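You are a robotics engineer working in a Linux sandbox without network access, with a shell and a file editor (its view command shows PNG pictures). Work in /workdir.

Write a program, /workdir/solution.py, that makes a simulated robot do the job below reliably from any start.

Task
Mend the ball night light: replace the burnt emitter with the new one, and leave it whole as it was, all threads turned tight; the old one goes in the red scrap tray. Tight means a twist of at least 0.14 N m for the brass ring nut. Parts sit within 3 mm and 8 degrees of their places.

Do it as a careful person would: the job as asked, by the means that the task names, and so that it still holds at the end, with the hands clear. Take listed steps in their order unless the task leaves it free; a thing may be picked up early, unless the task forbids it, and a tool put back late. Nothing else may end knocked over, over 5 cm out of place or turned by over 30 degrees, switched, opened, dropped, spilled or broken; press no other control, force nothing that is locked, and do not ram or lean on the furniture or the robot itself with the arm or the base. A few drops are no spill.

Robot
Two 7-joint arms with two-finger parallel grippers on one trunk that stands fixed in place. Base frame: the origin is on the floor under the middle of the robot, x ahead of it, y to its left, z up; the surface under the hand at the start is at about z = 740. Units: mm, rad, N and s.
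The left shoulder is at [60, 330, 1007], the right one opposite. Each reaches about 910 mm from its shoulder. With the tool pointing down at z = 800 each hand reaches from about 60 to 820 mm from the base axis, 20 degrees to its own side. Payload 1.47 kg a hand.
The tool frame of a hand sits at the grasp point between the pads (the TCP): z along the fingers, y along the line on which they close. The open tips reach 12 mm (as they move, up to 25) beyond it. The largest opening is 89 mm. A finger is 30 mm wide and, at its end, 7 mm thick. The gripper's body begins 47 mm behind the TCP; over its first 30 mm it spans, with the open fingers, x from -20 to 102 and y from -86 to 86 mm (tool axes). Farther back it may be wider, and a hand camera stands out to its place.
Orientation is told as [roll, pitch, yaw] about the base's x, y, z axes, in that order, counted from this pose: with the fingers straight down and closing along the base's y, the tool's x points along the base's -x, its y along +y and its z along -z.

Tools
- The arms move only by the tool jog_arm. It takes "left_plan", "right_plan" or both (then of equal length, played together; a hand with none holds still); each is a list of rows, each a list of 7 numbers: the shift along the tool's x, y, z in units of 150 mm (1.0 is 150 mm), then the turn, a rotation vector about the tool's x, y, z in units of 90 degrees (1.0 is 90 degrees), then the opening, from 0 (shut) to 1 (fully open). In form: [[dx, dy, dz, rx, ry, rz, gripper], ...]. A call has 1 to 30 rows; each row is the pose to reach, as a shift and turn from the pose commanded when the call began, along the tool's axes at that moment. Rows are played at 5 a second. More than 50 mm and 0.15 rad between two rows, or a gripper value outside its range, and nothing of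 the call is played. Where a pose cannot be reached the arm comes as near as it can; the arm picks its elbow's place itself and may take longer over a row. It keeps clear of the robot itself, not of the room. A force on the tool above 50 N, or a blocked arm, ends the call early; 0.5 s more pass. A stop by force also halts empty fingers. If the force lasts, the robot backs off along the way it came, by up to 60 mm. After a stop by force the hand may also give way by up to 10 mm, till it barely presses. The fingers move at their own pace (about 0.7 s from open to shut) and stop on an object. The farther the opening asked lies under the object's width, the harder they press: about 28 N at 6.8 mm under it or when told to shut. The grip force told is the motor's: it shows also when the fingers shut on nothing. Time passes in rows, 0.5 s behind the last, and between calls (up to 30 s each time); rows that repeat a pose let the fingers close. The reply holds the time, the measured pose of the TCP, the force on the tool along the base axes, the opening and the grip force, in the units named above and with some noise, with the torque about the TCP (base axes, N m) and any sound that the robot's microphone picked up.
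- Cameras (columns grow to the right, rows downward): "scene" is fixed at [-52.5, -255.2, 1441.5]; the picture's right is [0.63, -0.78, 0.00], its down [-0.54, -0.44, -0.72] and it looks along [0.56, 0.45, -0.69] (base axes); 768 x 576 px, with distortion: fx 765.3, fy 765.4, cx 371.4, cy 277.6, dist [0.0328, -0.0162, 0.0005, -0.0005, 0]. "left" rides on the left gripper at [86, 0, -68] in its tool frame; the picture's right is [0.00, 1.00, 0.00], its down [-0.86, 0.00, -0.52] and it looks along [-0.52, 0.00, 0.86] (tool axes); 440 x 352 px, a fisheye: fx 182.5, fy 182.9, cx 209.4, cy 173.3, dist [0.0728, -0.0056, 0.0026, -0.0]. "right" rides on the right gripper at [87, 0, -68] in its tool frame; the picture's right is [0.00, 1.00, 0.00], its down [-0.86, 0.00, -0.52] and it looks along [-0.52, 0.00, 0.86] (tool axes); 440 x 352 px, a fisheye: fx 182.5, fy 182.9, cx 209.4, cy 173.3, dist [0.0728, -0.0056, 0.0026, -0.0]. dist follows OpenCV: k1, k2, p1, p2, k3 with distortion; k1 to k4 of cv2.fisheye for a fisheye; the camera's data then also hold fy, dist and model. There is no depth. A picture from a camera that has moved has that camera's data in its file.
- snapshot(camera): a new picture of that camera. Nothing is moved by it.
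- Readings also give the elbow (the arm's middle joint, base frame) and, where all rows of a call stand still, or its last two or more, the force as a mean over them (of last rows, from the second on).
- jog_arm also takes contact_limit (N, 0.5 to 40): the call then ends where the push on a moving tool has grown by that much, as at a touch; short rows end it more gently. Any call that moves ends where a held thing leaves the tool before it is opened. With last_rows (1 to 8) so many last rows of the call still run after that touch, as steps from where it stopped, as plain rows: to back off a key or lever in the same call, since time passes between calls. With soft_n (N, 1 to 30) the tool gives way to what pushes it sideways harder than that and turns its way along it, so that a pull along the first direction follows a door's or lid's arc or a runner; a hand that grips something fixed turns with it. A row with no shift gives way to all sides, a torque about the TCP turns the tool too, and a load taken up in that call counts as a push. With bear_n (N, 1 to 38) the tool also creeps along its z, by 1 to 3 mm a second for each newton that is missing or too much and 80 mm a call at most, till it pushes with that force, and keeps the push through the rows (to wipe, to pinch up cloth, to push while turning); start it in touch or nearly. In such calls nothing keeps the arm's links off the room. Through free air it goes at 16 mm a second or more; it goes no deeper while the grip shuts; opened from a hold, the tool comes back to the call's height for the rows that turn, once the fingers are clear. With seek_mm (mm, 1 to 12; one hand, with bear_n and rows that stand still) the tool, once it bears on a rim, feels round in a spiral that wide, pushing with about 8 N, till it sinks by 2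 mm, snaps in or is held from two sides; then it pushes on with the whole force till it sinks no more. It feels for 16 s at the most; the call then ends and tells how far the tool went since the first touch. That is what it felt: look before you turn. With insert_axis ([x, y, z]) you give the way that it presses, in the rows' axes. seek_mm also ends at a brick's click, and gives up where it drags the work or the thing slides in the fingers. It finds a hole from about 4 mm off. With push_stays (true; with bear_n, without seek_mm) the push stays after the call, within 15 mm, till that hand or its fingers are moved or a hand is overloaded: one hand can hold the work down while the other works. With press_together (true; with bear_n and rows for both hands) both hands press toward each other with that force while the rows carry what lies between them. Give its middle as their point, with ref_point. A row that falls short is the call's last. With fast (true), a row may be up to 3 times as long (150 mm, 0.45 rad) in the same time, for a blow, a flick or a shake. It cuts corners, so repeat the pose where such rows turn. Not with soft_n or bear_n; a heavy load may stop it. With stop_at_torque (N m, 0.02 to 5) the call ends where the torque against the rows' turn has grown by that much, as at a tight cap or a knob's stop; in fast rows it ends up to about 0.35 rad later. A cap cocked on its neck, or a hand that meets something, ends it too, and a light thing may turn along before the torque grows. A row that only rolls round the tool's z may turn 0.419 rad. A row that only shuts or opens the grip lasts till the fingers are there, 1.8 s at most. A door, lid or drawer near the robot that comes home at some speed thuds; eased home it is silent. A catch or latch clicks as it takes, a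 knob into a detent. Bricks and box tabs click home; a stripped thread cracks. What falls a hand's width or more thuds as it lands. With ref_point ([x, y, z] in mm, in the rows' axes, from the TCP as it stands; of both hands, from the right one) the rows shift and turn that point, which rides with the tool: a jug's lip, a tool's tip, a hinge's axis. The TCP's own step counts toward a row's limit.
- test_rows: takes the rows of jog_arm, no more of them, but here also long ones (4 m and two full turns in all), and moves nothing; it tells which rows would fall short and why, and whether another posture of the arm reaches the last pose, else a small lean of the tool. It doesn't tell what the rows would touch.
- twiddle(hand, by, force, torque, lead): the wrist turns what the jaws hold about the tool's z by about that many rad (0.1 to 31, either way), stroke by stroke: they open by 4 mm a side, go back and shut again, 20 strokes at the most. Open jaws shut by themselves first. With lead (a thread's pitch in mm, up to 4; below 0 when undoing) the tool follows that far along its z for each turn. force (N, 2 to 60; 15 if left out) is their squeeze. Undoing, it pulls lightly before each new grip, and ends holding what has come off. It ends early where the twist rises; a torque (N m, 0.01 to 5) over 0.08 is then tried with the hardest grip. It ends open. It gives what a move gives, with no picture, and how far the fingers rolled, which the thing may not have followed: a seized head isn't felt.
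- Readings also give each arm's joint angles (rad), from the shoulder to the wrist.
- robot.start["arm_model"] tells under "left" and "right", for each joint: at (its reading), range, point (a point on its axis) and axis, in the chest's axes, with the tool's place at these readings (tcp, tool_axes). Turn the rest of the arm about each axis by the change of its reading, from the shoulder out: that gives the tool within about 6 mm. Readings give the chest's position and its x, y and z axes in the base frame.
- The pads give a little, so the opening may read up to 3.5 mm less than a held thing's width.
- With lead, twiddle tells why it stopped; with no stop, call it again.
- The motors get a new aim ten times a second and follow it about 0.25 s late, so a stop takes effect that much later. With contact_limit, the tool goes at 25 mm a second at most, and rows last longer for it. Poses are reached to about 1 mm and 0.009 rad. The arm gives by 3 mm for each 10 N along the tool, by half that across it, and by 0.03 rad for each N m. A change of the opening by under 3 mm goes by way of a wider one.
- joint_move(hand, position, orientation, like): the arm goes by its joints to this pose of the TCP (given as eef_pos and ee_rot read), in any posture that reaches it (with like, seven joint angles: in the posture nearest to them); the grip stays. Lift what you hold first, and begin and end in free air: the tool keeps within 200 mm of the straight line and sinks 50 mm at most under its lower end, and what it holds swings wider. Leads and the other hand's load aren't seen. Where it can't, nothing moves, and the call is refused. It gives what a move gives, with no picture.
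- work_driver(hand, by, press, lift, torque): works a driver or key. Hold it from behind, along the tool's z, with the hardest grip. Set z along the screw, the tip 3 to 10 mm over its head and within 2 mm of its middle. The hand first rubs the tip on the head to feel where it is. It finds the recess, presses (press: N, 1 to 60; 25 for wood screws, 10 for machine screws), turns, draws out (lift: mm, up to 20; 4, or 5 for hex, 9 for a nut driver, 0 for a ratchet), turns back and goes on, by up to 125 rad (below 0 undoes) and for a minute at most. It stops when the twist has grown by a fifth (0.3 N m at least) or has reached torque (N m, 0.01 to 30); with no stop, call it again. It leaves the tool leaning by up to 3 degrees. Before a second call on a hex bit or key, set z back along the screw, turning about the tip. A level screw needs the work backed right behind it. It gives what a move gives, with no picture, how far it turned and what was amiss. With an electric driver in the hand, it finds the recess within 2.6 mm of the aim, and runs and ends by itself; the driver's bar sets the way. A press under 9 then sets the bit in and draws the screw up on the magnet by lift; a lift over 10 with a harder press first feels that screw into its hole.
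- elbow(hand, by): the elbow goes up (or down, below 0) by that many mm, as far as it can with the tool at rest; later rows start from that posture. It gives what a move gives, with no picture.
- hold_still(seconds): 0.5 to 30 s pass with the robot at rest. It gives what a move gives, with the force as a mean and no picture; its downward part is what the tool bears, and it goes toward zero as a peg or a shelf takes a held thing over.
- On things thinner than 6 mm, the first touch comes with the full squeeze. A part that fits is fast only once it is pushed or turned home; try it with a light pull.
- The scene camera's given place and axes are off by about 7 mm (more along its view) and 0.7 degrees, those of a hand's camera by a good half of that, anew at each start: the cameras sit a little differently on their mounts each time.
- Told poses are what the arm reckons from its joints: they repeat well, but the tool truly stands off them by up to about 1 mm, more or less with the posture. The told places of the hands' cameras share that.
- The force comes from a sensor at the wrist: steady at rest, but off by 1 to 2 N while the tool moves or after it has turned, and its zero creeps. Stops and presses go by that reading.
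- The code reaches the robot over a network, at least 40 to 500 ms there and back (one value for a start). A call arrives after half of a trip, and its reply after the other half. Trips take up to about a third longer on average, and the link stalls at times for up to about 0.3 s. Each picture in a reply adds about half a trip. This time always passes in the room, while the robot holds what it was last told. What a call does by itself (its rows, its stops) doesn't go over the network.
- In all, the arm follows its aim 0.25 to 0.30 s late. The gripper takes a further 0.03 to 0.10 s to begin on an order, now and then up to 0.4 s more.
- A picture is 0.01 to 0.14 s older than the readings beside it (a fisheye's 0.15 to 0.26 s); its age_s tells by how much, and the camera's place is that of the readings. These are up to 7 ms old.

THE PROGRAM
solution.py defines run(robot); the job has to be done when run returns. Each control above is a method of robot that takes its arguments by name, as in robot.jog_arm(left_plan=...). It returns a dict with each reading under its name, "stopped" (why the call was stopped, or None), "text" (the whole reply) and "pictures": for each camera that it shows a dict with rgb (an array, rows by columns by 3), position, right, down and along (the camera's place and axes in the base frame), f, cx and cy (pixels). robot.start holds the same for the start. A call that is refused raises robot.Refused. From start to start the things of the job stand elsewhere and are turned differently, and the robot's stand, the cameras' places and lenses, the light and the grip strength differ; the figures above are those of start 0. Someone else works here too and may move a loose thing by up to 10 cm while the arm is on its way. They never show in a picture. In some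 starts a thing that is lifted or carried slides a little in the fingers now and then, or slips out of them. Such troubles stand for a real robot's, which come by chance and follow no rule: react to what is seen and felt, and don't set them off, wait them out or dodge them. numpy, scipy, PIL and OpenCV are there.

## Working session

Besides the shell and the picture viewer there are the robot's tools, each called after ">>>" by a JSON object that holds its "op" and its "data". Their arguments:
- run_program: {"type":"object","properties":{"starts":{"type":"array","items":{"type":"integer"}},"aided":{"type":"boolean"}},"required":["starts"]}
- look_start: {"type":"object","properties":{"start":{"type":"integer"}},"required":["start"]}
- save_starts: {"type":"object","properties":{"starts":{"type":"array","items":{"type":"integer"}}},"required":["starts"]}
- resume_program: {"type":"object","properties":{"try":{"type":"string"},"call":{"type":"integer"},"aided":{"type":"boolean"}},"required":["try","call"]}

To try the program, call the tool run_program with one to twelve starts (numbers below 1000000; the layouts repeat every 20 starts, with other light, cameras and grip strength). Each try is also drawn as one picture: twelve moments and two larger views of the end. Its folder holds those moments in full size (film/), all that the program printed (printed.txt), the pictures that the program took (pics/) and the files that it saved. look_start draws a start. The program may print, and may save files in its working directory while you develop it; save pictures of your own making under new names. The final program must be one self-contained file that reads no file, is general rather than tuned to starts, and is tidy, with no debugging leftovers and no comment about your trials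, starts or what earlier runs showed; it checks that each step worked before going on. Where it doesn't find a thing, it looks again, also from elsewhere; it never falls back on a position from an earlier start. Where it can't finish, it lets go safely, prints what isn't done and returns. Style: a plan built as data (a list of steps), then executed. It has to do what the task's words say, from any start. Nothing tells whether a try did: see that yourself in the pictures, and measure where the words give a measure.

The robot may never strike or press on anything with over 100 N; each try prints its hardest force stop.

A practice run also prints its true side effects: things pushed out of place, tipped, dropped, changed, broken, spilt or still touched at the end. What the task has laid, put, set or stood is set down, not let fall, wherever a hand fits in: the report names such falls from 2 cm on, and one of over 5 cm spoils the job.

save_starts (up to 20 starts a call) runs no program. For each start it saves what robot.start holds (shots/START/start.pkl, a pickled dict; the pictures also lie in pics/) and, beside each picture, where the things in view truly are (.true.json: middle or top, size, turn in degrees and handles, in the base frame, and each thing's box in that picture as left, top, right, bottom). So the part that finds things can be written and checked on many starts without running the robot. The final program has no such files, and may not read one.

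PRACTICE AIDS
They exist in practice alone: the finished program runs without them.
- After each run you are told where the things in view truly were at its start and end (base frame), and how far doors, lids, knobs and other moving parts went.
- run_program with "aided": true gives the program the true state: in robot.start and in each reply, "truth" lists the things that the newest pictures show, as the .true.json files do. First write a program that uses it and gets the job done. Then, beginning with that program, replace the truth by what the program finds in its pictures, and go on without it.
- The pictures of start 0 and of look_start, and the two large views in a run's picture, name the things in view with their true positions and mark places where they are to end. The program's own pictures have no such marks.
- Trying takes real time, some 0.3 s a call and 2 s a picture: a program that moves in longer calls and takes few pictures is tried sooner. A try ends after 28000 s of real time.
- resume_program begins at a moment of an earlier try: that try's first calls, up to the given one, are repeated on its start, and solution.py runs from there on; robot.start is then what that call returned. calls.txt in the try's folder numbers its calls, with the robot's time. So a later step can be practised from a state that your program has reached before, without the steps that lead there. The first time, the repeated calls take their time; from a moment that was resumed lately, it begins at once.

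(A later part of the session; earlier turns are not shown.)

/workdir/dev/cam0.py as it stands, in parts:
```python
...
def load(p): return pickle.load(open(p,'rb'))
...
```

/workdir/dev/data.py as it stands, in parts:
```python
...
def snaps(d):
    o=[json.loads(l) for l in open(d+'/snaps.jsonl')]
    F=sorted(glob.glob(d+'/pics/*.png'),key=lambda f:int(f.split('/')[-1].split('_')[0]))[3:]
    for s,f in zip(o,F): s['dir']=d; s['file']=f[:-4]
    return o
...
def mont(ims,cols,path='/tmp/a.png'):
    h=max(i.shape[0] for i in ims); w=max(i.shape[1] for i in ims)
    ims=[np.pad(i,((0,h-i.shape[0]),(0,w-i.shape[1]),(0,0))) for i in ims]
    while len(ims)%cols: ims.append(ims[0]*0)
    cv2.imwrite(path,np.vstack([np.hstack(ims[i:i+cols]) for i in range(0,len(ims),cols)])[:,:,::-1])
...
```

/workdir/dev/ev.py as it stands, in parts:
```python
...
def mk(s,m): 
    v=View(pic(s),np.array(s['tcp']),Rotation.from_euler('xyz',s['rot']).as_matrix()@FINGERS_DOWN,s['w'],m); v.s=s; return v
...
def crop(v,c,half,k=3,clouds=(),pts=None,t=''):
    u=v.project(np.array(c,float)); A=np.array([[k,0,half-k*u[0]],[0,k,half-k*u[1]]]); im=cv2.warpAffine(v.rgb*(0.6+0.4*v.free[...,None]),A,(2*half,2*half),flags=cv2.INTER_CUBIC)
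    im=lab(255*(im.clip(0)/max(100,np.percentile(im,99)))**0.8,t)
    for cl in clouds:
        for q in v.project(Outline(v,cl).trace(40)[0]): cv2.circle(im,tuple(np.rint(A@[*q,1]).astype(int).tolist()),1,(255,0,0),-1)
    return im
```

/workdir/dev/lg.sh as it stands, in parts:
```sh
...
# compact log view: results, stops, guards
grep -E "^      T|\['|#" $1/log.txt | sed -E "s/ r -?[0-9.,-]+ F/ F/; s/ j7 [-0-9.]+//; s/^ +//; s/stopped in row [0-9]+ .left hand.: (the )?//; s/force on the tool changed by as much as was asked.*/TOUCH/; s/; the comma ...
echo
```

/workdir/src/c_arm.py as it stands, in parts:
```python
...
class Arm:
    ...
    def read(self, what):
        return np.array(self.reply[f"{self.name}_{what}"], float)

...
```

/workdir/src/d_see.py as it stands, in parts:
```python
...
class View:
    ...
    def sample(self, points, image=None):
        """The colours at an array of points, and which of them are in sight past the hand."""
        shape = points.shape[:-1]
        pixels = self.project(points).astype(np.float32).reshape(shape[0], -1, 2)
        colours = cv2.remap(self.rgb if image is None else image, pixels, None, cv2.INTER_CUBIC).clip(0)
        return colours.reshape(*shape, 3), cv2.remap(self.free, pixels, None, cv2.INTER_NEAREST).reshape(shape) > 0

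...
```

View /tmp/a.png

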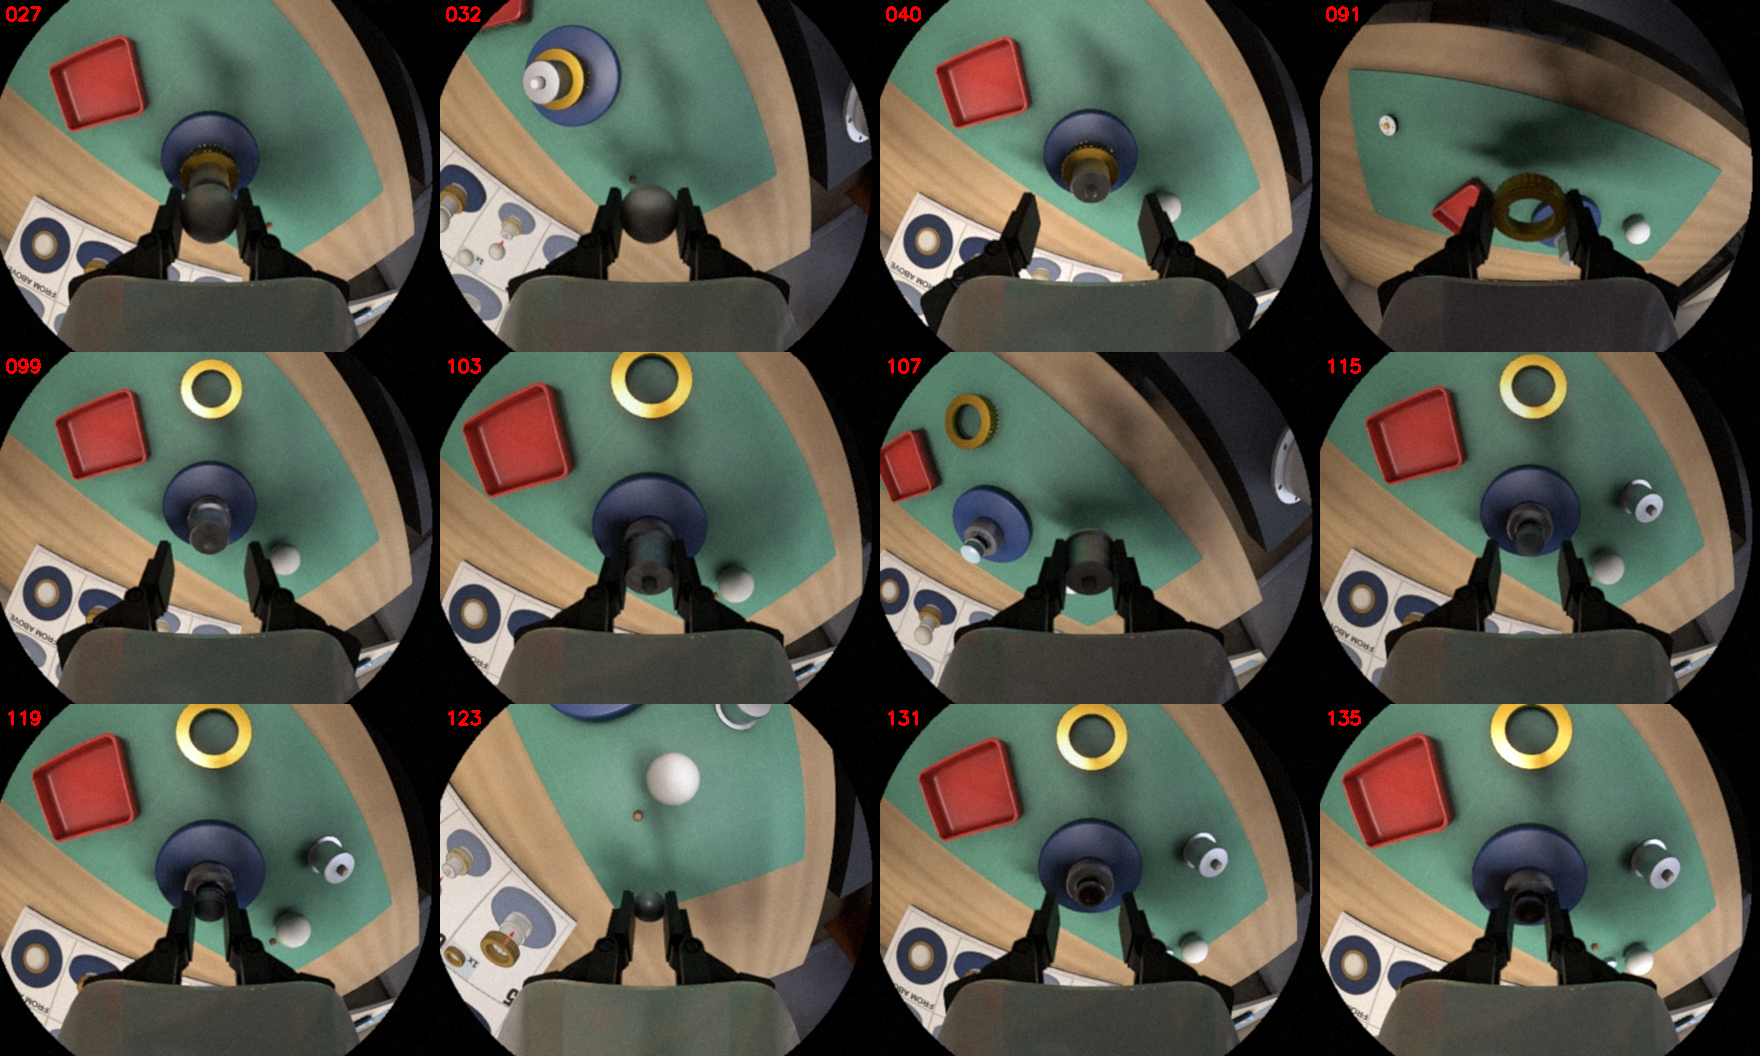

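```bash
cd /workdir && cat > dev/moves.py <<'E'
import sys,glob,re,numpy as np
for d in sorted(sum([glob.glob('runs/%s_start*'%r) for r in sys.argv[1:]],[])):
    last={};step='';tcp=None;out=[];hist=[];k=0
    for l in open(d+'/log.txt'):
        if l.startswith('## ') and '!!' not in l: step=l[3:].strip()
        m=re.search(r'^(\d+) .* l t([\d.]+) ([-\d.,]+) r .* w ([\d.]+) g ([\d.]+)',l)
        if m: k=int(m[1]); tcp=np.array(eval(m[3])); hist.append((k,tcp,float(m[5]),float(m[2])))
        if l.startswith('      T '):
            w=l.split(); n=w[1]; v=np.array(list(map(float,w[2:])))
            if n in last and np.linalg.norm(v[:2]-last[n][1][:2])>6:
                k0,v0=last[n]
                near=[h for h in hist if h[0]>=k0-1 and h[2]>5 and np.linalg.norm(h[1][:2]-v[:2])<12]
                if not near: out.append('%s %s->%s tilt %d calls %d-%d t%.0f (%s)'%(n,v0[:3].astype(int),v[:3].astype(int),v[4],k0,k,hist[-1][3],step))
            last[n]=(k,v)
    for o in out[:4]: print(d[5:],o)
E
python dev/moves.py 018 019 020 021; sed -n '/^6[0-9] /,/^76 /p' runs/021_start53/log.txt | cut -c1-190 | head -30
```

```text
018_start27 burnt [ 329 -137  805]->[382 -97 763] tilt 66 calls 140-143 t185 ()
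018_start27 tray [ 330 -137  805]->[350 -94 759] tilt 0 calls 140-143 t185 ()
018_start30 burnt [ 422 -137  807]->[422 -81 759] tilt 0 calls 139-142 t232 ()
018_start30 tray [ 422 -137  806]->[425 -81 759] tilt 0 calls 139-142 t232 ()
018_start30 lens [546 167 754]->[461 197 754] tilt 0 calls 119-187 t295 ()
018_start30 burnt [423 -81 759]->[414 -55 767] tilt 56 calls 275-283 t460 ()
018_start33 tray [408 -99 806]->[419 -69 759] tilt 0 calls 140-143 t233 ()
018_start33 burnt [408 -99 806]->[ 437 -181  747] tilt 0 calls 140-151 t245 ()
021_start45 ball [394 212 768]->[401 292 768] tilt 83 calls 32-105 t186 (put the burnt emitter in the scrap tray)
021_start51 reflector [491 174 767]->[484 253 767] tilt 0 calls 92-181 t359 (put back the reflector)
021_start55 reflector [450  14 767]->[431 -59 767] tilt 0 calls 90-121 t208 (plug in the new emitter)
60 unscrew/regrip_nut  l t132 442.3,135.8,801.1 r -0.002,0,0.827 F -0.1,-0.6,0.2 Tz 0.01 w 62.3 g 0.0 j7 -1.9  
61 unscrew/regrip_nut  l t133.3 442.5,135.9,802.1 r -0.002,0,0.829 F -0.1,-0.4,0.5 Tz 0.0 w 62.3 g 0.0 j7 -1.9  
62 unscrew/regrip_nut/grip  l t135.2 442.4,136,802.2 r 0,0,0.829 F 0,0,0.1 Tz 0.0 w 51.3 g 27.4 j7 -1.9  
63 unscrew  l t136.3 442.4,136,802.2 r -0.002,0.001,0.829 F -1.1,0.4,2.9 Tz 0.01 w 51.3 g 28.2 j7 -1.9  
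64 unscrew/turn_nut  l t140.3 442.6,135.8,802.7 r -0.002,-0.002,2.882 F -4.3,1.2,4.4 Tz -0.02 w 51.3 g 27.8 j7 0.1  
65 unscrew/turn_nut  l t144.2 442.6,136.1,803.4 r -0.003,0,-1.353 F -2.5,0.7,4 Tz -0.01 w 51.3 g 27.5 j7 2.0  
66 unscrew/regrip_nut  l t145.6 442.4,136,802.5 r -0.003,0,-1.351 F -1.3,0,0.7 Tz 0.01 w 61.6 g 0.0 j7 2.0  
67 unscrew/regrip_nut  l t148.7 442,136.2,802.9 r -0.002,0.002,0.827 F -0.1,0,0.5 Tz 0.01 w 61.6 g 0.0 j7 -1.9  
68 unscrew/regrip_nut  l t150.1 442.2,136.4,802.9 r -0.002,0,0.832 F 0.1,-0.2,0.3 Tz 0.01 w 61.6 g 0.0 j7 -1.9  
69 unscrew/regrip_nut/grip  l t151.6 442.8,136.1,802.9 r -0.004,0,0.832 F 0.5,-0.3,0.6 Tz 0.01 w 50.2 g 25.3 j7 -1.9  
70 unscrew  l t152.7 442.8,136.1,802.9 r -0.004,0,0.832 F 0.1,0,0.6 Tz 0.01 w 50.2 g 25.3 j7 -1.9  
71 unscrew/turn_nut  l t156.6 442.4,135.9,803.4 r -0.003,-0.002,2.881 F -3.9,0.2,1.9 Tz -0.01 w 50.2 g 24.6 j7 0.1  
72 unscrew/turn_nut  l t160.5 442.7,135.7,803.9 r -0.003,-0.002,-1.349 F 0,-1.8,0.5 Tz -0.02 w 50.2 g 25.2 j7 2.0  
73 unscrew/regrip_nut  l t161.9 442.7,136.1,804.1 r -0.003,0,-1.353 F -1.5,0.3,0.6 Tz 0.01 w 61.9 g 0.1 j7 2.0  
74 unscrew/regrip_nut  l t165 442.6,136.4,803.3 r 0,0.002,0.822 F -0.2,-0.2,0.2 Tz 0.02 w 61.9 g 0.1 j7 -1.9  
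75 unscrew/regrip_nut  l t166.3 442.6,136.3,804 r 0,0.002,0.827 F 0.2,-0.2,0 Tz 0.01 w 61.9 g 0.1 j7 -1.9  
76 unscrew/regrip_nut/grip  l t168.2 442.8,136.2,804.1 r 0,0.002,0.827 F 0.3,0,0.5 Tz 0.01 w 51.3 g 27.5 j7 -1.9  
```

```bash
cd /workdir && sed -n '/^77 /,/^96 /p' runs/021_start53/log.txt | cut -c1-150; for s in 40 43 44 45 46 49 51 55 57 58; do echo == $s; grep -B3 -A1 "unscrew/comes_free" runs/021_start$s/log.txt | sed -E 's/ r [-0-9.,]+//; s/ j7.*//; s/ l t[0-9.]+//; s/unscrew//' | cut -c1-110; grep -A8 "unscrew/comes_free" runs/021_start$s/log.txt | grep -E "T (nut|refl)"; sed -n '/## unscrew/,/## take off the refl/p' runs/021_start$s/log.txt | grep "# touch_down"; done
```

```text
77 unscrew  l t169.3 442.8,136.2,804.1 r 0,0.002,0.827 F -0.7,0.4,3 Tz 0.0 w 51.3 g 28.1 j7 -1.9  
78 unscrew/turn_nut  l t173.3 442.1,136,805.1 r 0,0,2.88 F -4.7,0.5,3.9 Tz -0.01 w 51.3 g 27.9 j7 0.1  
79 unscrew/turn_nut  l t177.2 442.6,136,805.3 r -0.002,-0.004,-1.353 F -0.8,-1.8,3.6 Tz 0.0 w 51.3 g 27.2 j7 2.0  
80 unscrew/comes_free  l t179.2 442.6,136.3,815.1 r -0.003,-0.002,-1.354 F -2.9,0.7,3.1 Tz -0.01 w 50.5 g 26.6 j7 2.0  
    # roomiest_pose  ring [514. 226. 748.] -> [514. 226. 773.] 1.57 [-0. -0.]
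81 unscrew/put_aside/travel  l t180.7 442.3,136.8,854.3 r -0.002,0,-1.354 F -1.7,-0.1,-0.2 Tz 0.01 w 50.5 g 25.1 j7 2.2  
82 unscrew/put_aside/travel  l t186.8 514.1,225.9,854.7 r 0.002,-0.002,1.572 F -2,-0.2,0.1 Tz 0.02 w 50.2 g 24.9 j7 -1.5  
83 snap  unscrew/put_aside
      T foot 440 135 770 -71 0 748
      T lens 493 181 762 -66 34 749
      T reflector 493 182 765 -12 146 736
      T nut 514 227 825 -165 9 813
      T burnt 440 135 793 -71 1 786
84 unscrew/put_aside/lower/travel  l t188.7 514.1,225.9,855.4 r 0.002,-0.002,1.572 F -1.8,-0.4,0.1 Tz 0.01 w 50.2 g 25.2 j7 -1.5  
85 unscrew/put_aside/lower/touch_down/descend  l t192.9 514.2,226.5,787.3 r 0.002,-0.002,1.572 F 0.2,0.8,-1.1 Tz 0.0 w 50.2 g 25.1 j7 -1.6 {'contact_l
## !! Could not unscrew the ring nut: stopped in row 16 (left hand): the force on the tool changed by as much as was asked; the commanded pose now lie
    # roomiest_pose  ring [418.  24. 748.] -> [418.  24. 773.] 0.59 [-0. -0.]
86 recover/put_aside/travel  l t194.9 514,226.6,855.4 r 0.002,-0.002,1.572 F 0.1,0.1,-1.3 Tz 0.0 w 50.2 g 24.8 j7 -1.5  
87 recover/put_aside/travel  l t197.6 418.5,23.7,854.4 r 0,0.001,0.595 F 2.5,-0.1,-1.9 Tz 0.0 w 50.2 g 24.8 j7 -1.9  
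88 snap  recover/put_aside
      T nut 419 24 826 139 4 815
89 recover/put_aside/lower/travel  l t199.5 418.7,24,854.5 r 0,0.001,0.595 F 2.4,0,-1.7 Tz 0.0 w 50.2 g 25.2 j7 -1.9  
90 recover/put_aside/lower/touch_down/descend  l t203.5 418.9,23.6,786.6 r 0,0.001,0.595 F 0.2,-0.1,-0.1 Tz 0.0 w 50.2 g 25.7 j7 -2.0 {'contact_limit'
## !! Could not unscrew the ring nut: stopped in row 15 (left hand): the force on the tool changed by as much as was asked; the commanded pose now lie
    # roomiest_pose  ring [546. 186. 748.] -> [546. 186. 773.] 1.11 [-0. -0.]
91 recover/put_aside/travel  l t205.5 418.2,23.7,855.1 r 0,0.001,0.595 F -0.1,-0.2,-1.2 Tz 0.0 w 50.2 g 24.6 j7 -1.9  
92 recover/put_aside/travel  l t208 545.5,186.6,855.2 r 0,-0.002,1.112 F -1.2,0.4,-0.5 Tz 0.0 w 50.2 g 25.1 j7 -1.9  
93 snap  recover/put_aside
      T nut 546 186 826 168 4 816
94 recover/put_aside/lower/travel  l t209.9 545.4,186.1,855.2 r 0,-0.002,1.112 F -1.6,0.1,-0.8 Tz 0.0 w 50.2 g 25.3 j7 -1.9  
95 recover/put_aside/lower/touch_down/descend  l t213.9 546,185.6,786.9 r 0,-0.002,1.112 F 0.1,0.4,0.4 Tz -0.01 w 50.2 g 25.3 j7 -2.0 {'contact_limit'
## !! Could not unscrew the ring nut: stopped in row 15 (left hand): the force on the tool changed by as much as was asked; the commanded pose now lie
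    # roomiest_pose  ring [554. 108. 748.] -> [554. 108. 773.] 0.88 [-0. -0.]
96 recover/put_aside/travel  l t215.9 545.8,185.4,855.3 r -0.002,-0.002,1.112 F 0.2,0.1,-0.9 Tz 0.0 w 50.2 g 25.0 j7 -1.9  
== 40
64   383.2,83.3,804.8 F -1.5,1,2.8 Tz 0.0 w 51.6 g 22.9
65 /turn_nut  382,83,805.4 F -2.9,0.2,3.6 Tz -0.03 w 51.6 g 22.8
66 /turn_nut  382.8,82.3,805.4 F -0.8,-0.5,2.5 Tz -0.02 w 51.6 g 22.4
67 /comes_free  382.4,83,814.4 F -0.1,0,-1.5 Tz 0.0 w 51.6 g 22.3
    # roomiest_pose  ring [364. -30. 748.] -> [364. -30. 773.] 0.43 [-0. -0.]
      T reflector 383 84 803 -40 0 784
      T nut 364 -30 838 170 0 830
    # touch_down  [363.3 -30.3 773. ] -> 0.62
== 43
65   392.3,108.2,804.5 F -1.2,0.7,3.2 Tz 0.0 w 51.6 g 27.6
66 /turn_nut  392.5,108.1,805 F -1.5,2.6,2.3 Tz -0.03 w 51.6 g 27.0
67 /turn_nut  392.5,108.4,805.1 F 0.2,0.3,-0.1 Tz 0.0 w 51.6 g 28.1
68 /comes_free  392.8,107.9,814.5 F 0.3,0.6,-1.3 Tz -0.01 w 51.6 g 27.3
    # roomiest_pose  ring [488. 172. 748.] -> [488. 172. 773.] 1.25 [-0. -0.]
      T nut 488 172 838 -163 0 830
    # touch_down  [488.  171.9 772.7] -> 0.52
== 44
64   423.2,115.5,803.7 F -0.1,0.1,-0.2 Tz -0.01 w 51.2 g 17.0
65 /turn_nut  423.9,116,803.8 F 0.1,-1,0.1 Tz -0.01 w 51.2 g 17.0
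66 /turn_nut  423.7,116.3,803.9 F -1.5,2.2,-0.2 Tz 0.01 w 51.2 g 16.6
67 /comes_free  423.4,115.7,815.1 F -0.5,-0.7,-1.2 Tz 0.0 w 51.2 g 16.7
    # roomiest_pose  ring [486. 212. 748.] -> [486. 212. 773.] 0.43 [-0. -0.]
      T reflector 425 116 803 -43 0 784
      T nut 488 214 838 156 0 830
    # touch_down  [485.7 211.9 772.7] -> 4.32
== 45
64   408.2,98.5,804 F 0.1,0.2,-0.1 Tz -0.02 w 51.1 g 19.3
65 /turn_nut  408.4,98.5,804.6 F 0.2,0,0.1 Tz 0.02 w 51.1 g 19.7
66 /turn_nut  408.7,98.5,804.7 F 0.1,-0.1,0 Tz 0.0 w 51.1 g 19.5
67 /comes_free  408.1,97.9,814.6 F 0.3,0,-1.3 Tz -0.01 w 51.1 g 19.9
    # roomiest_pose  ring [320.  24. 748.] -> [320.  24. 773.] 0.23 [-0. -0.]
      T nut 320 25 839 82 0 831
    # touch_down  [319.8  24.  773. ] -> 0.02
== 46
64   452.2,62.7,804.5 F -0.9,0.6,2.3 Tz 0.0 w 52.0 g 27.7
65 /turn_nut  452.4,62.7,804.9 F 0.8,2.2,2.5 Tz -0.02 w 52.0 g 28.0
66 /turn_nut  451.9,62.7,804.9 F 1.3,0.7,-0.2 Tz 0.0 w 52.0 g 27.4
67 /comes_free  451.8,63.1,814.8 F 0.8,0.2,-1.1 Tz 0.0 w 52.0 g 27.4
    # roomiest_pose  ring [352.   6. 748.] -> [352.   6. 773.] 0.46 [-0. -0.]
      T nut 352 6 838 118 0 829
    # touch_down  [352.2   6.1 773.5] -> -0.18
== 49
64   375.1,98.2,803.9 F -0.3,0.4,-0.1 Tz 0.0 w 51.7 g 19.2
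65 /turn_nut  375.6,97.9,804.1 F -0.2,-0.3,-0.3 Tz 0.02 w 51.7 g 19.7
66 /turn_nut  375.3,98.1,804.2 F -0.3,-0.5,-0.4 Tz 0.0 w 51.7 g 19.3
67 /comes_free  375.8,98,814.4 F -0.3,-0.6,-1.5 Tz 0.0 w 51.7 g 19.8
    # roomiest_pose  ring [438.   2. 748.] -> [438.   2. 773.] 0.59 [-0. -0.]
      T nut 439 3 838 116 0 830
    # touch_down  [438.4   2.3 772.8] -> -0.18
== 51
64   454.1,64.7,803.7 F -0.2,0,-0.4 Tz 0.02 w 50.7 g 22.1
65 /turn_nut  453.7,64.5,804.2 F -0.2,-0.1,-1.4 Tz 0.01 w 50.7 g 21.7
66 /turn_nut  453.9,64.5,804.2 F 0,0.1,-0.9 Tz 0.0 w 50.3 g 21.8
67 /comes_free  453.5,65,814.4 F -0.1,0.1,-1.8 Tz 0.0 w 50.3 g 21.3
    # roomiest_pose  ring [360. -26. 748.] -> [360. -26. 773.] 0.43 [-0. -0.]
      T nut 361 -26 834 100 0 826
    # touch_down  [360.3 -25.8 772.8] -> 4.62
== 55
64   366.5,92.4,804.5 F -0.9,0.5,3.1 Tz 0.03 w 51.1 g 16.9
65 /turn_nut  365.4,92.4,804.8 F 1.3,2.3,4.8 Tz -0.02 w 50.3 g 14.9
66 /turn_nut  365.6,92,804.9 F 1.3,0.4,1.6 Tz 0.0 w 50.3 g 14.2
67 /comes_free  365.7,92.9,814.5 F 0.9,0.8,0.3 Tz 0.01 w 50.3 g 14.6
    # roomiest_pose  ring [438. 182. 748.] -> [438. 182. 773.] 1.53 [-0. -0.]
      T nut 438 182 838 -167 0 830
    # touch_down  [438.  182.2 772.8] -> 0.41
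== 57
64   459.8,120.7,804.6 F 2.3,-1.5,1 Tz -0.02 w 52.0 g 22.0
65 /turn_nut  460.1,120.9,805.1 F 2.7,-2.6,1.1 Tz -0.03 w 52.0 g 22.6
66 /turn_nut  459.5,121.4,805.3 F 0.6,-0.1,3.7 Tz -0.01 w 52.0 g 22.3
67 /comes_free  459.1,121.4,814.5 F 0,-0.2,-1 Tz -0.01 w 52.0 g 22.3
    # roomiest_pose  ring [458. 244. 748.] -> [458. 244. 773.] 1.09 [-0. -0.]
      T reflector 460 121 803 -145 0 784
      T nut 458 245 837 90 0 829
    # touch_down  [458.1 244.2 773.3] -> 5.11
== 58
65   449.1,62,804.7 F -0.8,0.6,2.3 Tz 0.0 w 50.7 g 27.7
66 /turn_nut  449.6,62.1,805.1 F 2.5,2.6,7.4 Tz -0.02 w 50.7 g 27.3
67 /turn_nut  448.9,62.3,805.2 F 0.4,1.1,5.5 Tz -0.01 w 50.7 g 27.3
68 /comes_free  449.1,62,814.4 F 0.2,0.9,1 Tz 0.0 w 50.7 g 28.0
    # roomiest_pose  ring [410. -46. 748.] -> [410. -46. 773.] 0.48 [-0. -0.]
      T reflector 449 62 803 -75 0 784
      T nut 411 -46 838 129 0 829
    # touch_down  [410.2 -45.9 772.4] -> 1.21
```

```bash
cd /workdir && f(){ sed -E 's/ r [-0-9.,]+//; s/ j7 [-0-9.]+//; s/ l t/ t/; s/[a-z_]+\///g; s/\{.*\}//; s/stopped in row/STOP/' | cut -c1-105; }; for s in 44 57 51; do echo == $s; grep -A16 "unscrew/comes_free" runs/021_start$s/log.txt | grep -v -E "roomiest|snap" | f; done; for s in 45 57 49; do echo == $s; sed -n '/## screw the/,/screw_on\/press/p' runs/021_start$s/log.txt | grep -v -E "roomiest|snap|fit_place" | f | head -24; done
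```

```text
== 44
67 comes_free  t127.9 423.4,115.7,815.1 F -0.5,-0.7,-1.2 Tz 0.0 w 51.2 g 16.7  
68 travel  t129.2 423.4,116.2,854.8 F -0.1,-0.6,-0.9 Tz 0.0 w 51.2 g 16.7  
69 travel  t135.9 482.3,206.6,855.6 F 0.1,0.4,-1.5 Tz 0.0 w 51.2 g 16.5  
70 travel  t137.2 486.5,212,854.6 F 0.1,0.3,-1.3 Tz 0.01 w 51.2 g 17.0  
      T reflector 425 116 803 -43 0 784
      T nut 488 214 838 156 0 830
72 travel  t138.5 485.6,211.8,855.4 F 0,0.5,-1.4 Tz 0.01 w 51.2 g 16.9  
73 descend  t142.3 486,211.8,784.7 F 0,0,-1.4 Tz -0.01 w 51.2 g 16.9  
74 touch_down  t144.4 486.2,211.8,777.1 F 0.1,-0.2,-0.3 Tz 0.0 w 51.2 g 16.7  ['STOP 7 (left hand): the f
75 touch_down  t145.6 486.1,211.8,777 F -0.4,-0.5,0.1 Tz 0.01 w 51.2 g 16.5  ['STOP 2 (left hand): the fo
    # touch_down  [485.7 211.9 772.7] -> 4.32
76 release  t146.7 486.1,211.9,776.9 F -0.3,0.2,0.2 Tz 0.01 w 69.6 g 0.0  
## take off the reflector
77 travel  t148.5 485.9,211.8,855 F -0.2,-0.6,-0.1 Tz 0.0 w 69.6 g 0.0  
78 travel  t150.2 423.4,115.3,855.2 F -0.2,-0.5,-0.1 Tz 0.0 w 51.6 g 0.0  
== 57
67 comes_free  t127 459.1,121.4,814.5 F 0,-0.2,-1 Tz -0.01 w 52.0 g 22.3  
68 travel  t128.2 459.3,121.7,855.5 F 0,-0.3,-1.2 Tz -0.01 w 52.0 g 21.8  
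69 travel  t134.7 457.8,244.3,854.8 F 0,-0.3,-1 Tz 0.0 w 52.0 g 22.6  
      T foot 460 121 770 -145 0 748
      T reflector 460 121 803 -145 0 784
      T new 416 18 755 -160 0 748
      T nut 458 245 837 90 0 829
      T board 428 79 748 -94 0 740
71 travel  t135.8 457.8,244.3,854.7 F 0,-0.4,-1.1 Tz 0.0 w 52.0 g 22.4  
72 descend  t139.5 457.5,244.4,784.9 F -0.1,0.3,-1 Tz 0.01 w 52.0 g 22.3  
73 touch_down  t141.3 458,244.4,778.4 F -0.2,0,-0.4 Tz 0.0 w 52.0 g 22.5  ['STOP 6 (left hand): the force
74 touch_down  t142.5 458.2,244.3,778.4 F -0.5,0,0.4 Tz 0.0 w 52.0 g 22.0  ['STOP 3 (left hand): the forc
    # touch_down  [458.1 244.2 773.3] -> 5.11
75 release  t143.6 458.2,244.3,778.4 F -0.2,0.1,0.1 Tz 0.0 w 69.6 g 0.1  
## take off the reflector
== 51
67 comes_free  t151.9 453.5,65,814.4 F -0.1,0.1,-1.8 Tz 0.0 w 50.3 g 21.3  
68 travel  t153.5 454.1,64.4,855 F -0.1,0,-1.9 Tz 0.0 w 50.3 g 21.5  
69 travel  t160.6 366.3,-20,856 F 0,0.1,-1.4 Tz 0.0 w 49.9 g 16.7  
70 travel  t162.1 359.9,-25.9,855.7 F -0.4,0,-1.4 Tz 0.0 w 49.9 g 16.8  
      T nut 361 -26 834 100 0 826
72 travel  t164.2 360,-26,855.4 F -0.3,0,-1.4 Tz 0.0 w 49.9 g 16.8  
73 descend  t168.5 360,-25.7,784.7 F -0.6,0,-0.9 Tz 0.0 w 49.9 g 17.5  
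74 touch_down  t170.9 360.3,-25.9,777.4 F -0.2,0.2,0 Tz 0.0 w 49.9 g 16.6  ['STOP 7 (left hand): the forc
75 touch_down  t172.5 360.3,-25.9,777.4 F 0.2,-0.2,0.1 Tz 0.0 w 49.9 g 16.7  ['STOP 2 (left hand): the fo
    # touch_down  [360.3 -25.8 772.8] -> 4.62
76 release  t174.2 360.3,-25.9,777.4 F 0.1,0.1,0.1 Tz 0.0 w 69.8 g 0.1  
## take off the reflector
77 travel  t176.4 360.3,-25.3,856.1 F 0,-0.1,0 Tz 0.0 w 69.8 g 0.1  
78 travel  t178.5 453.5,64.8,855 F 0.1,-0.3,0.3 Tz 0.0 w 51.9 g 0.1  
== 45
## screw the ring nut tight
213 travel  t335.1 366.1,45.5,855 F 0.3,-0.1,-0.1 Tz 0.0 w 88.8 g 0.0  
      T reflector 408 99 803 -109 0 784
215 travel  t336.5 320.5,24.5,855 F 0.2,-0.2,-0.1 Tz 0.0 w 72.2 g 0.1  
216 descend  t340.7 321.3,24.1,772.8 F 0.2,0,0.1 Tz 0.0 w 72.2 g 0.0  
217 grip  t342.3 321.3,24,772.9 F 0.2,-0.1,0.1 Tz 0.0 w 51.1 g 16.8  
    # sight_in_hand   ring -> 1.12
219 comes_free  t344 321.3,23.1,782.6 F 0,0.2,-1.1 Tz -0.01 w 51.1 g 16.5  
220 travel  t345.6 321.5,24.1,855.4 F -0.2,0.4,-1.3 Tz -0.01 w 51.1 g 17.2  
221 travel  t347.3 408.4,99.5,855.2 F -0.2,0.1,-1.1 Tz 0.0 w 51.1 g 17.0  
      T nut 407 99 838 110 0 830
    # sight_in_hand   ring -> 2.10
223 travel  t348.4 408.5,98.3,854.8 F -0.1,0.2,-1.1 Tz 0.0 w 51.1 g 16.8  
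224 descend  t351.1 408.4,98.3,811.7 F 0.3,0,-1 Tz 0.01 w 51.1 g 17.2  
225 touch_down  t352.5 408.8,98.2,808.5 F 0,-0.2,-1 Tz -0.01 w 51.1 g 16.5  ['STOP 4 (left hand): the for
226 touch_down  t353.6 408.9,98.2,807.6 F 0.1,0.2,-1 Tz 0.01 w 51.1 g 16.5  ['STOP 3 (left hand): the for
    # touch_down  [408.2  98.3 799.8] -> 7.80
227 press  t356.2 408.4,98.7,804.8 F -0.8,1.1,2.8 Tz 0.0 w 50.7 g 15.2  
== 57
## screw the ring nut tight
190 travel  t301.4 459.2,121.9,854.8 F -0.2,0,0 Tz -0.01 w 4.0 g 0.1  
191 travel  t303.4 481.2,288.1,855.2 F 0.1,-0.1,0 Tz 0.0 w 88.8 g 0.0  
      T reflector 460 122 803 -146 0 784
193 travel  t305.1 459.5,244.7,855.1 F -0.1,0.1,-0.1 Tz 0.0 w 72.0 g 0.1  
194 descend  t309.3 458.5,244.8,772.7 F 0,-0.1,0 Tz 0.0 w 72.0 g 0.1  
195 grip  t315.5 461.3,242.8,776.6 F 0.7,-2.5,7.5 Tz -0.08 w 51.6 g 27.2  
      T foot 459 121 770 -145 0 748
      T new 459 121 793 -145 0 786
      T nut 460 240 757 84 2 748
    # sight_in_hand   ring -> 5.33
197 comes_free  t317.3 458.5,244.9,783.3 F -0.2,0.1,-1.1 Tz 0.0 w 51.6 g 26.8  
198 travel  t318.9 459,245.1,855.3 F 0.2,-0.1,-1 Tz 0.0 w 51.6 g 26.2  
199 travel  t320.9 459.1,121,855.3 F 0.1,0,-1 Tz 0.0 w 51.6 g 27.2  
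      T nut 457 119 836 68 3 826
    # sight_in_hand   ring -> 5.64
201 travel  t322.1 459.9,121.9,855.3 F 0.1,0,-1.1 Tz -0.01 w 51.6 g 26.1  
202 descend  t324.3 458.9,122.4,827.8 F 0,0.1,-0.8 Tz 0.0 w 51.1 g 26.2  ['STOP 8 (left hand): the force 
## !! Could not screw the ring nut tight: STOP 8 (left hand): the force on the tool changed by as much as
203 travel  t325.4 460.1,121.4,855.7 F 0,0,-1 Tz 0.0 w 51.1 g 25.8  
204 travel  t327 471.9,7.4,855 F -0.1,0,-1.1 Tz 0.0 w 51.1 g 26.0  
      T reflector 459 121 803 -148 0 784
      T nut 470 6 836 58 18 817
206 travel  t328.1 472.8,7.6,854.6 F 0,0.1,-0.9 Tz -0.01 w 51.1 g 25.4  
== 49
## screw the ring nut tight
189 travel  t353.5 480.5,29.8,854.6 F 0,0.4,0.3 Tz 0.0 w 88.9 g 0.1  
      T reflector 376 98 803 -99 0 784
191 travel  t355.6 439.9,2.2,855 F 0,0,-0.1 Tz 0.01 w 71.9 g 0.0  
192 descend  t360 439.5,2.6,772.7 F 0.2,0.1,0.3 Tz 0.0 w 71.9 g 0.0  
193 grip  t362.1 439.3,2.7,772.7 F 0.1,0.3,0.3 Tz 0.0 w 51.7 g 20.7  
    # sight_in_hand   ring -> -4.07
195 comes_free  t364.5 439.7,2.6,782.6 F -0.1,0.1,-0.9 Tz -0.01 w 51.7 g 20.7  
196 travel  t366.4 439.4,2.9,855.3 F 0.3,0.1,-1.2 Tz -0.01 w 51.7 g 20.5  
197 travel  t368.3 376.7,98.7,854.5 F 0.3,-0.2,-1.2 Tz -0.01 w 51.7 g 20.4  
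      T nut 376 98 838 120 0 830
    # sight_in_hand   ring -> 0.88
## !! Could not screw the ring nut tight: the ring nut has slid in the fingers
199 travel  t370.7 438.2,1,854.7 F 0,0.2,-1.1 Tz -0.01 w 51.7 g 20.9  
      T nut 438 1 838 116 1 830
201 travel  t372.5 438.7,2.3,854.8 F 0.3,0.2,-1 Tz -0.01 w 51.7 g 21.1  
202 descend  t376.8 438.6,2.4,784.4 F -0.1,-0.3,-1 Tz 0.0 w 51.7 g 21.1  
203 touch_down  t379.7 438.9,1.9,772.8 F 0,0.1,0 Tz 0.0 w 51.7 g 21.4  ['STOP 10 (left hand): the force o
    # touch_down  [438.4   2.3 772.7] -> 0.10
204 release  t380.9 439,1.9,772.8 F -0.1,0.1,-0.1 Tz 0.0 w 70.0 g 0.0  
205 recover  t382.2 439,1.9,772.8 F 0.2,0,-0.1 Tz -0.01 w 75.9 g 0.1  
206 recover  t384.3 437.7,1.9,861.9 F 0,0.1,-0.2 Tz 0.01 w 75.9 g 0.2  
207 travel  t386.2 375.5,99.3,854.6 F -0.1,-0.1,-0.4 Tz 0.0 w 88.9 g 0.1  
      T nut 438 2 756 116 0 748
```

```bash
cd /workdir && cat dev/data.py dev/ev.py; python - <<'E'
import pickle
s=pickle.load(open('shots/0/start.pkl','rb'))
print(s['arm_model']['left']['range'])
E
```

```text
import json,cv2,numpy as np,glob
def snaps(d):
    o=[json.loads(l) for l in open(d+'/snaps.jsonl')]
    F=sorted(glob.glob(d+'/pics/*.png'),key=lambda f:int(f.split('/')[-1].split('_')[0]))[3:]
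    for s,f in zip(o,F): s['dir']=d; s['file']=f[:-4]
    return o
def pic(s):
    b=s['file']; p=json.load(open(b+'.json')); p['rgb']=cv2.imread(b+'.png')[:,:,::-1].copy(); return p
def mont(ims,cols,path='/tmp/a.png'):
    h=max(i.shape[0] for i in ims); w=max(i.shape[1] for i in ims)
    ims=[np.pad(i,((0,h-i.shape[0]),(0,w-i.shape[1]),(0,0))) for i in ims]
    while len(ims)%cols: ims.append(ims[0]*0)
    cv2.imwrite(path,np.vstack([np.hstack(ims[i:i+cols]) for i in range(0,len(ims),cols)])[:,:,::-1])
def lab(im,t):
    im=np.ascontiguousarray(np.clip(im,0,255).astype(np.uint8)); cv2.putText(im,t,(3,14),0,0.45,(255,255,0),1); return im
import sys,os,pickle,time; sys.path.insert(0,'/workdir/dev')
from data import *
exec(''.join(open(f).read() for f in sorted(glob.glob('/workdir/src/[a-x]_*.py'))))
np.set_printoptions(precision=2,suppress=True,linewidth=220)
PART={'foot':FOOT,'burnt':BURNT,'new':NEW,'lens':LENS,'reflector':REFLECTOR,'nut':NUT,'ball':BALL}
def mk(s,m): 
    v=View(pic(s),np.array(s['tcp']),Rotation.from_euler('xyz',s['rot']).as_matrix()@FINGERS_DOWN,s['w'],m); v.s=s; return v
def told(s):
    p=pic(s); return np.r_[np.array([p['right'],p['down'],p['along']])@(np.array(p['position'])-s['tcp']),0,0,0,0]
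def mount(d,redo=False):
    f=d+'/mount.pkl'
    if redo or not os.path.exists(f):
        S=snaps(d); m0=told(S[0]); V=[mk(s,m0) for s in S[:6]]; t=S[3]['T']['foot']
        m,foot=fit_mount(V,m0,np.array([t[0]+3,t[1]-3,748.])); pickle.dump((m,foot[:2]-t[:2]),open(f,'wb'))
    return pickle.load(open(f,'rb'))
def crop(v,c,half,k=3,clouds=(),pts=None,t=''):
    u=v.project(np.array(c,float)); A=np.array([[k,0,half-k*u[0]],[0,k,half-k*u[1]]]); im=cv2.warpAffine(v.rgb*(0.6+0.4*v.free[...,None]),A,(2*half,2*half),flags=cv2.INTER_CUBIC)
    im=lab(255*(im.clip(0)/max(100,np.percentile(im,99)))**0.8,t)
    for cl in clouds:
        for q in v.project(Outline(v,cl).trace(40)[0]): cv2.circle(im,tuple(np.rint(A@[*q,1]).astype(int).tolist()),1,(255,0,0),-1)
    return im
[[-3.05433, 3.05433], [-2.02458, 2.05949], [-3.05433, 3.05433], [-0.05236, 3.15905], [-3.05433, 3.05433], [-1.65806, 3.10669], [-3.05433, 3.05433]]
```

```bash
cd /workdir && cat > /tmp/b.py <<'E'
exec(open('dev/ev.py').read())
S=snaps('runs/021_start45'); ims=[]
for s in S:
    if s['cam']!='left' or 'mount' not in s or s['k']<105: continue
    t=s['T']['ball']; v=mk(s,np.array(s['mount'])); c=np.array(t[:3],float)
    if np.linalg.norm(c-v.origin)<175 and v.sample(c[None])[1][0]:
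        ims.append(crop(v,c,100,2.5,t='%d y%d t%d'%(s['k'],t[3],t[4])))
print(len(ims)); mont(ims[:32],8)
E
python /tmp/b.py
```

```text
30
```

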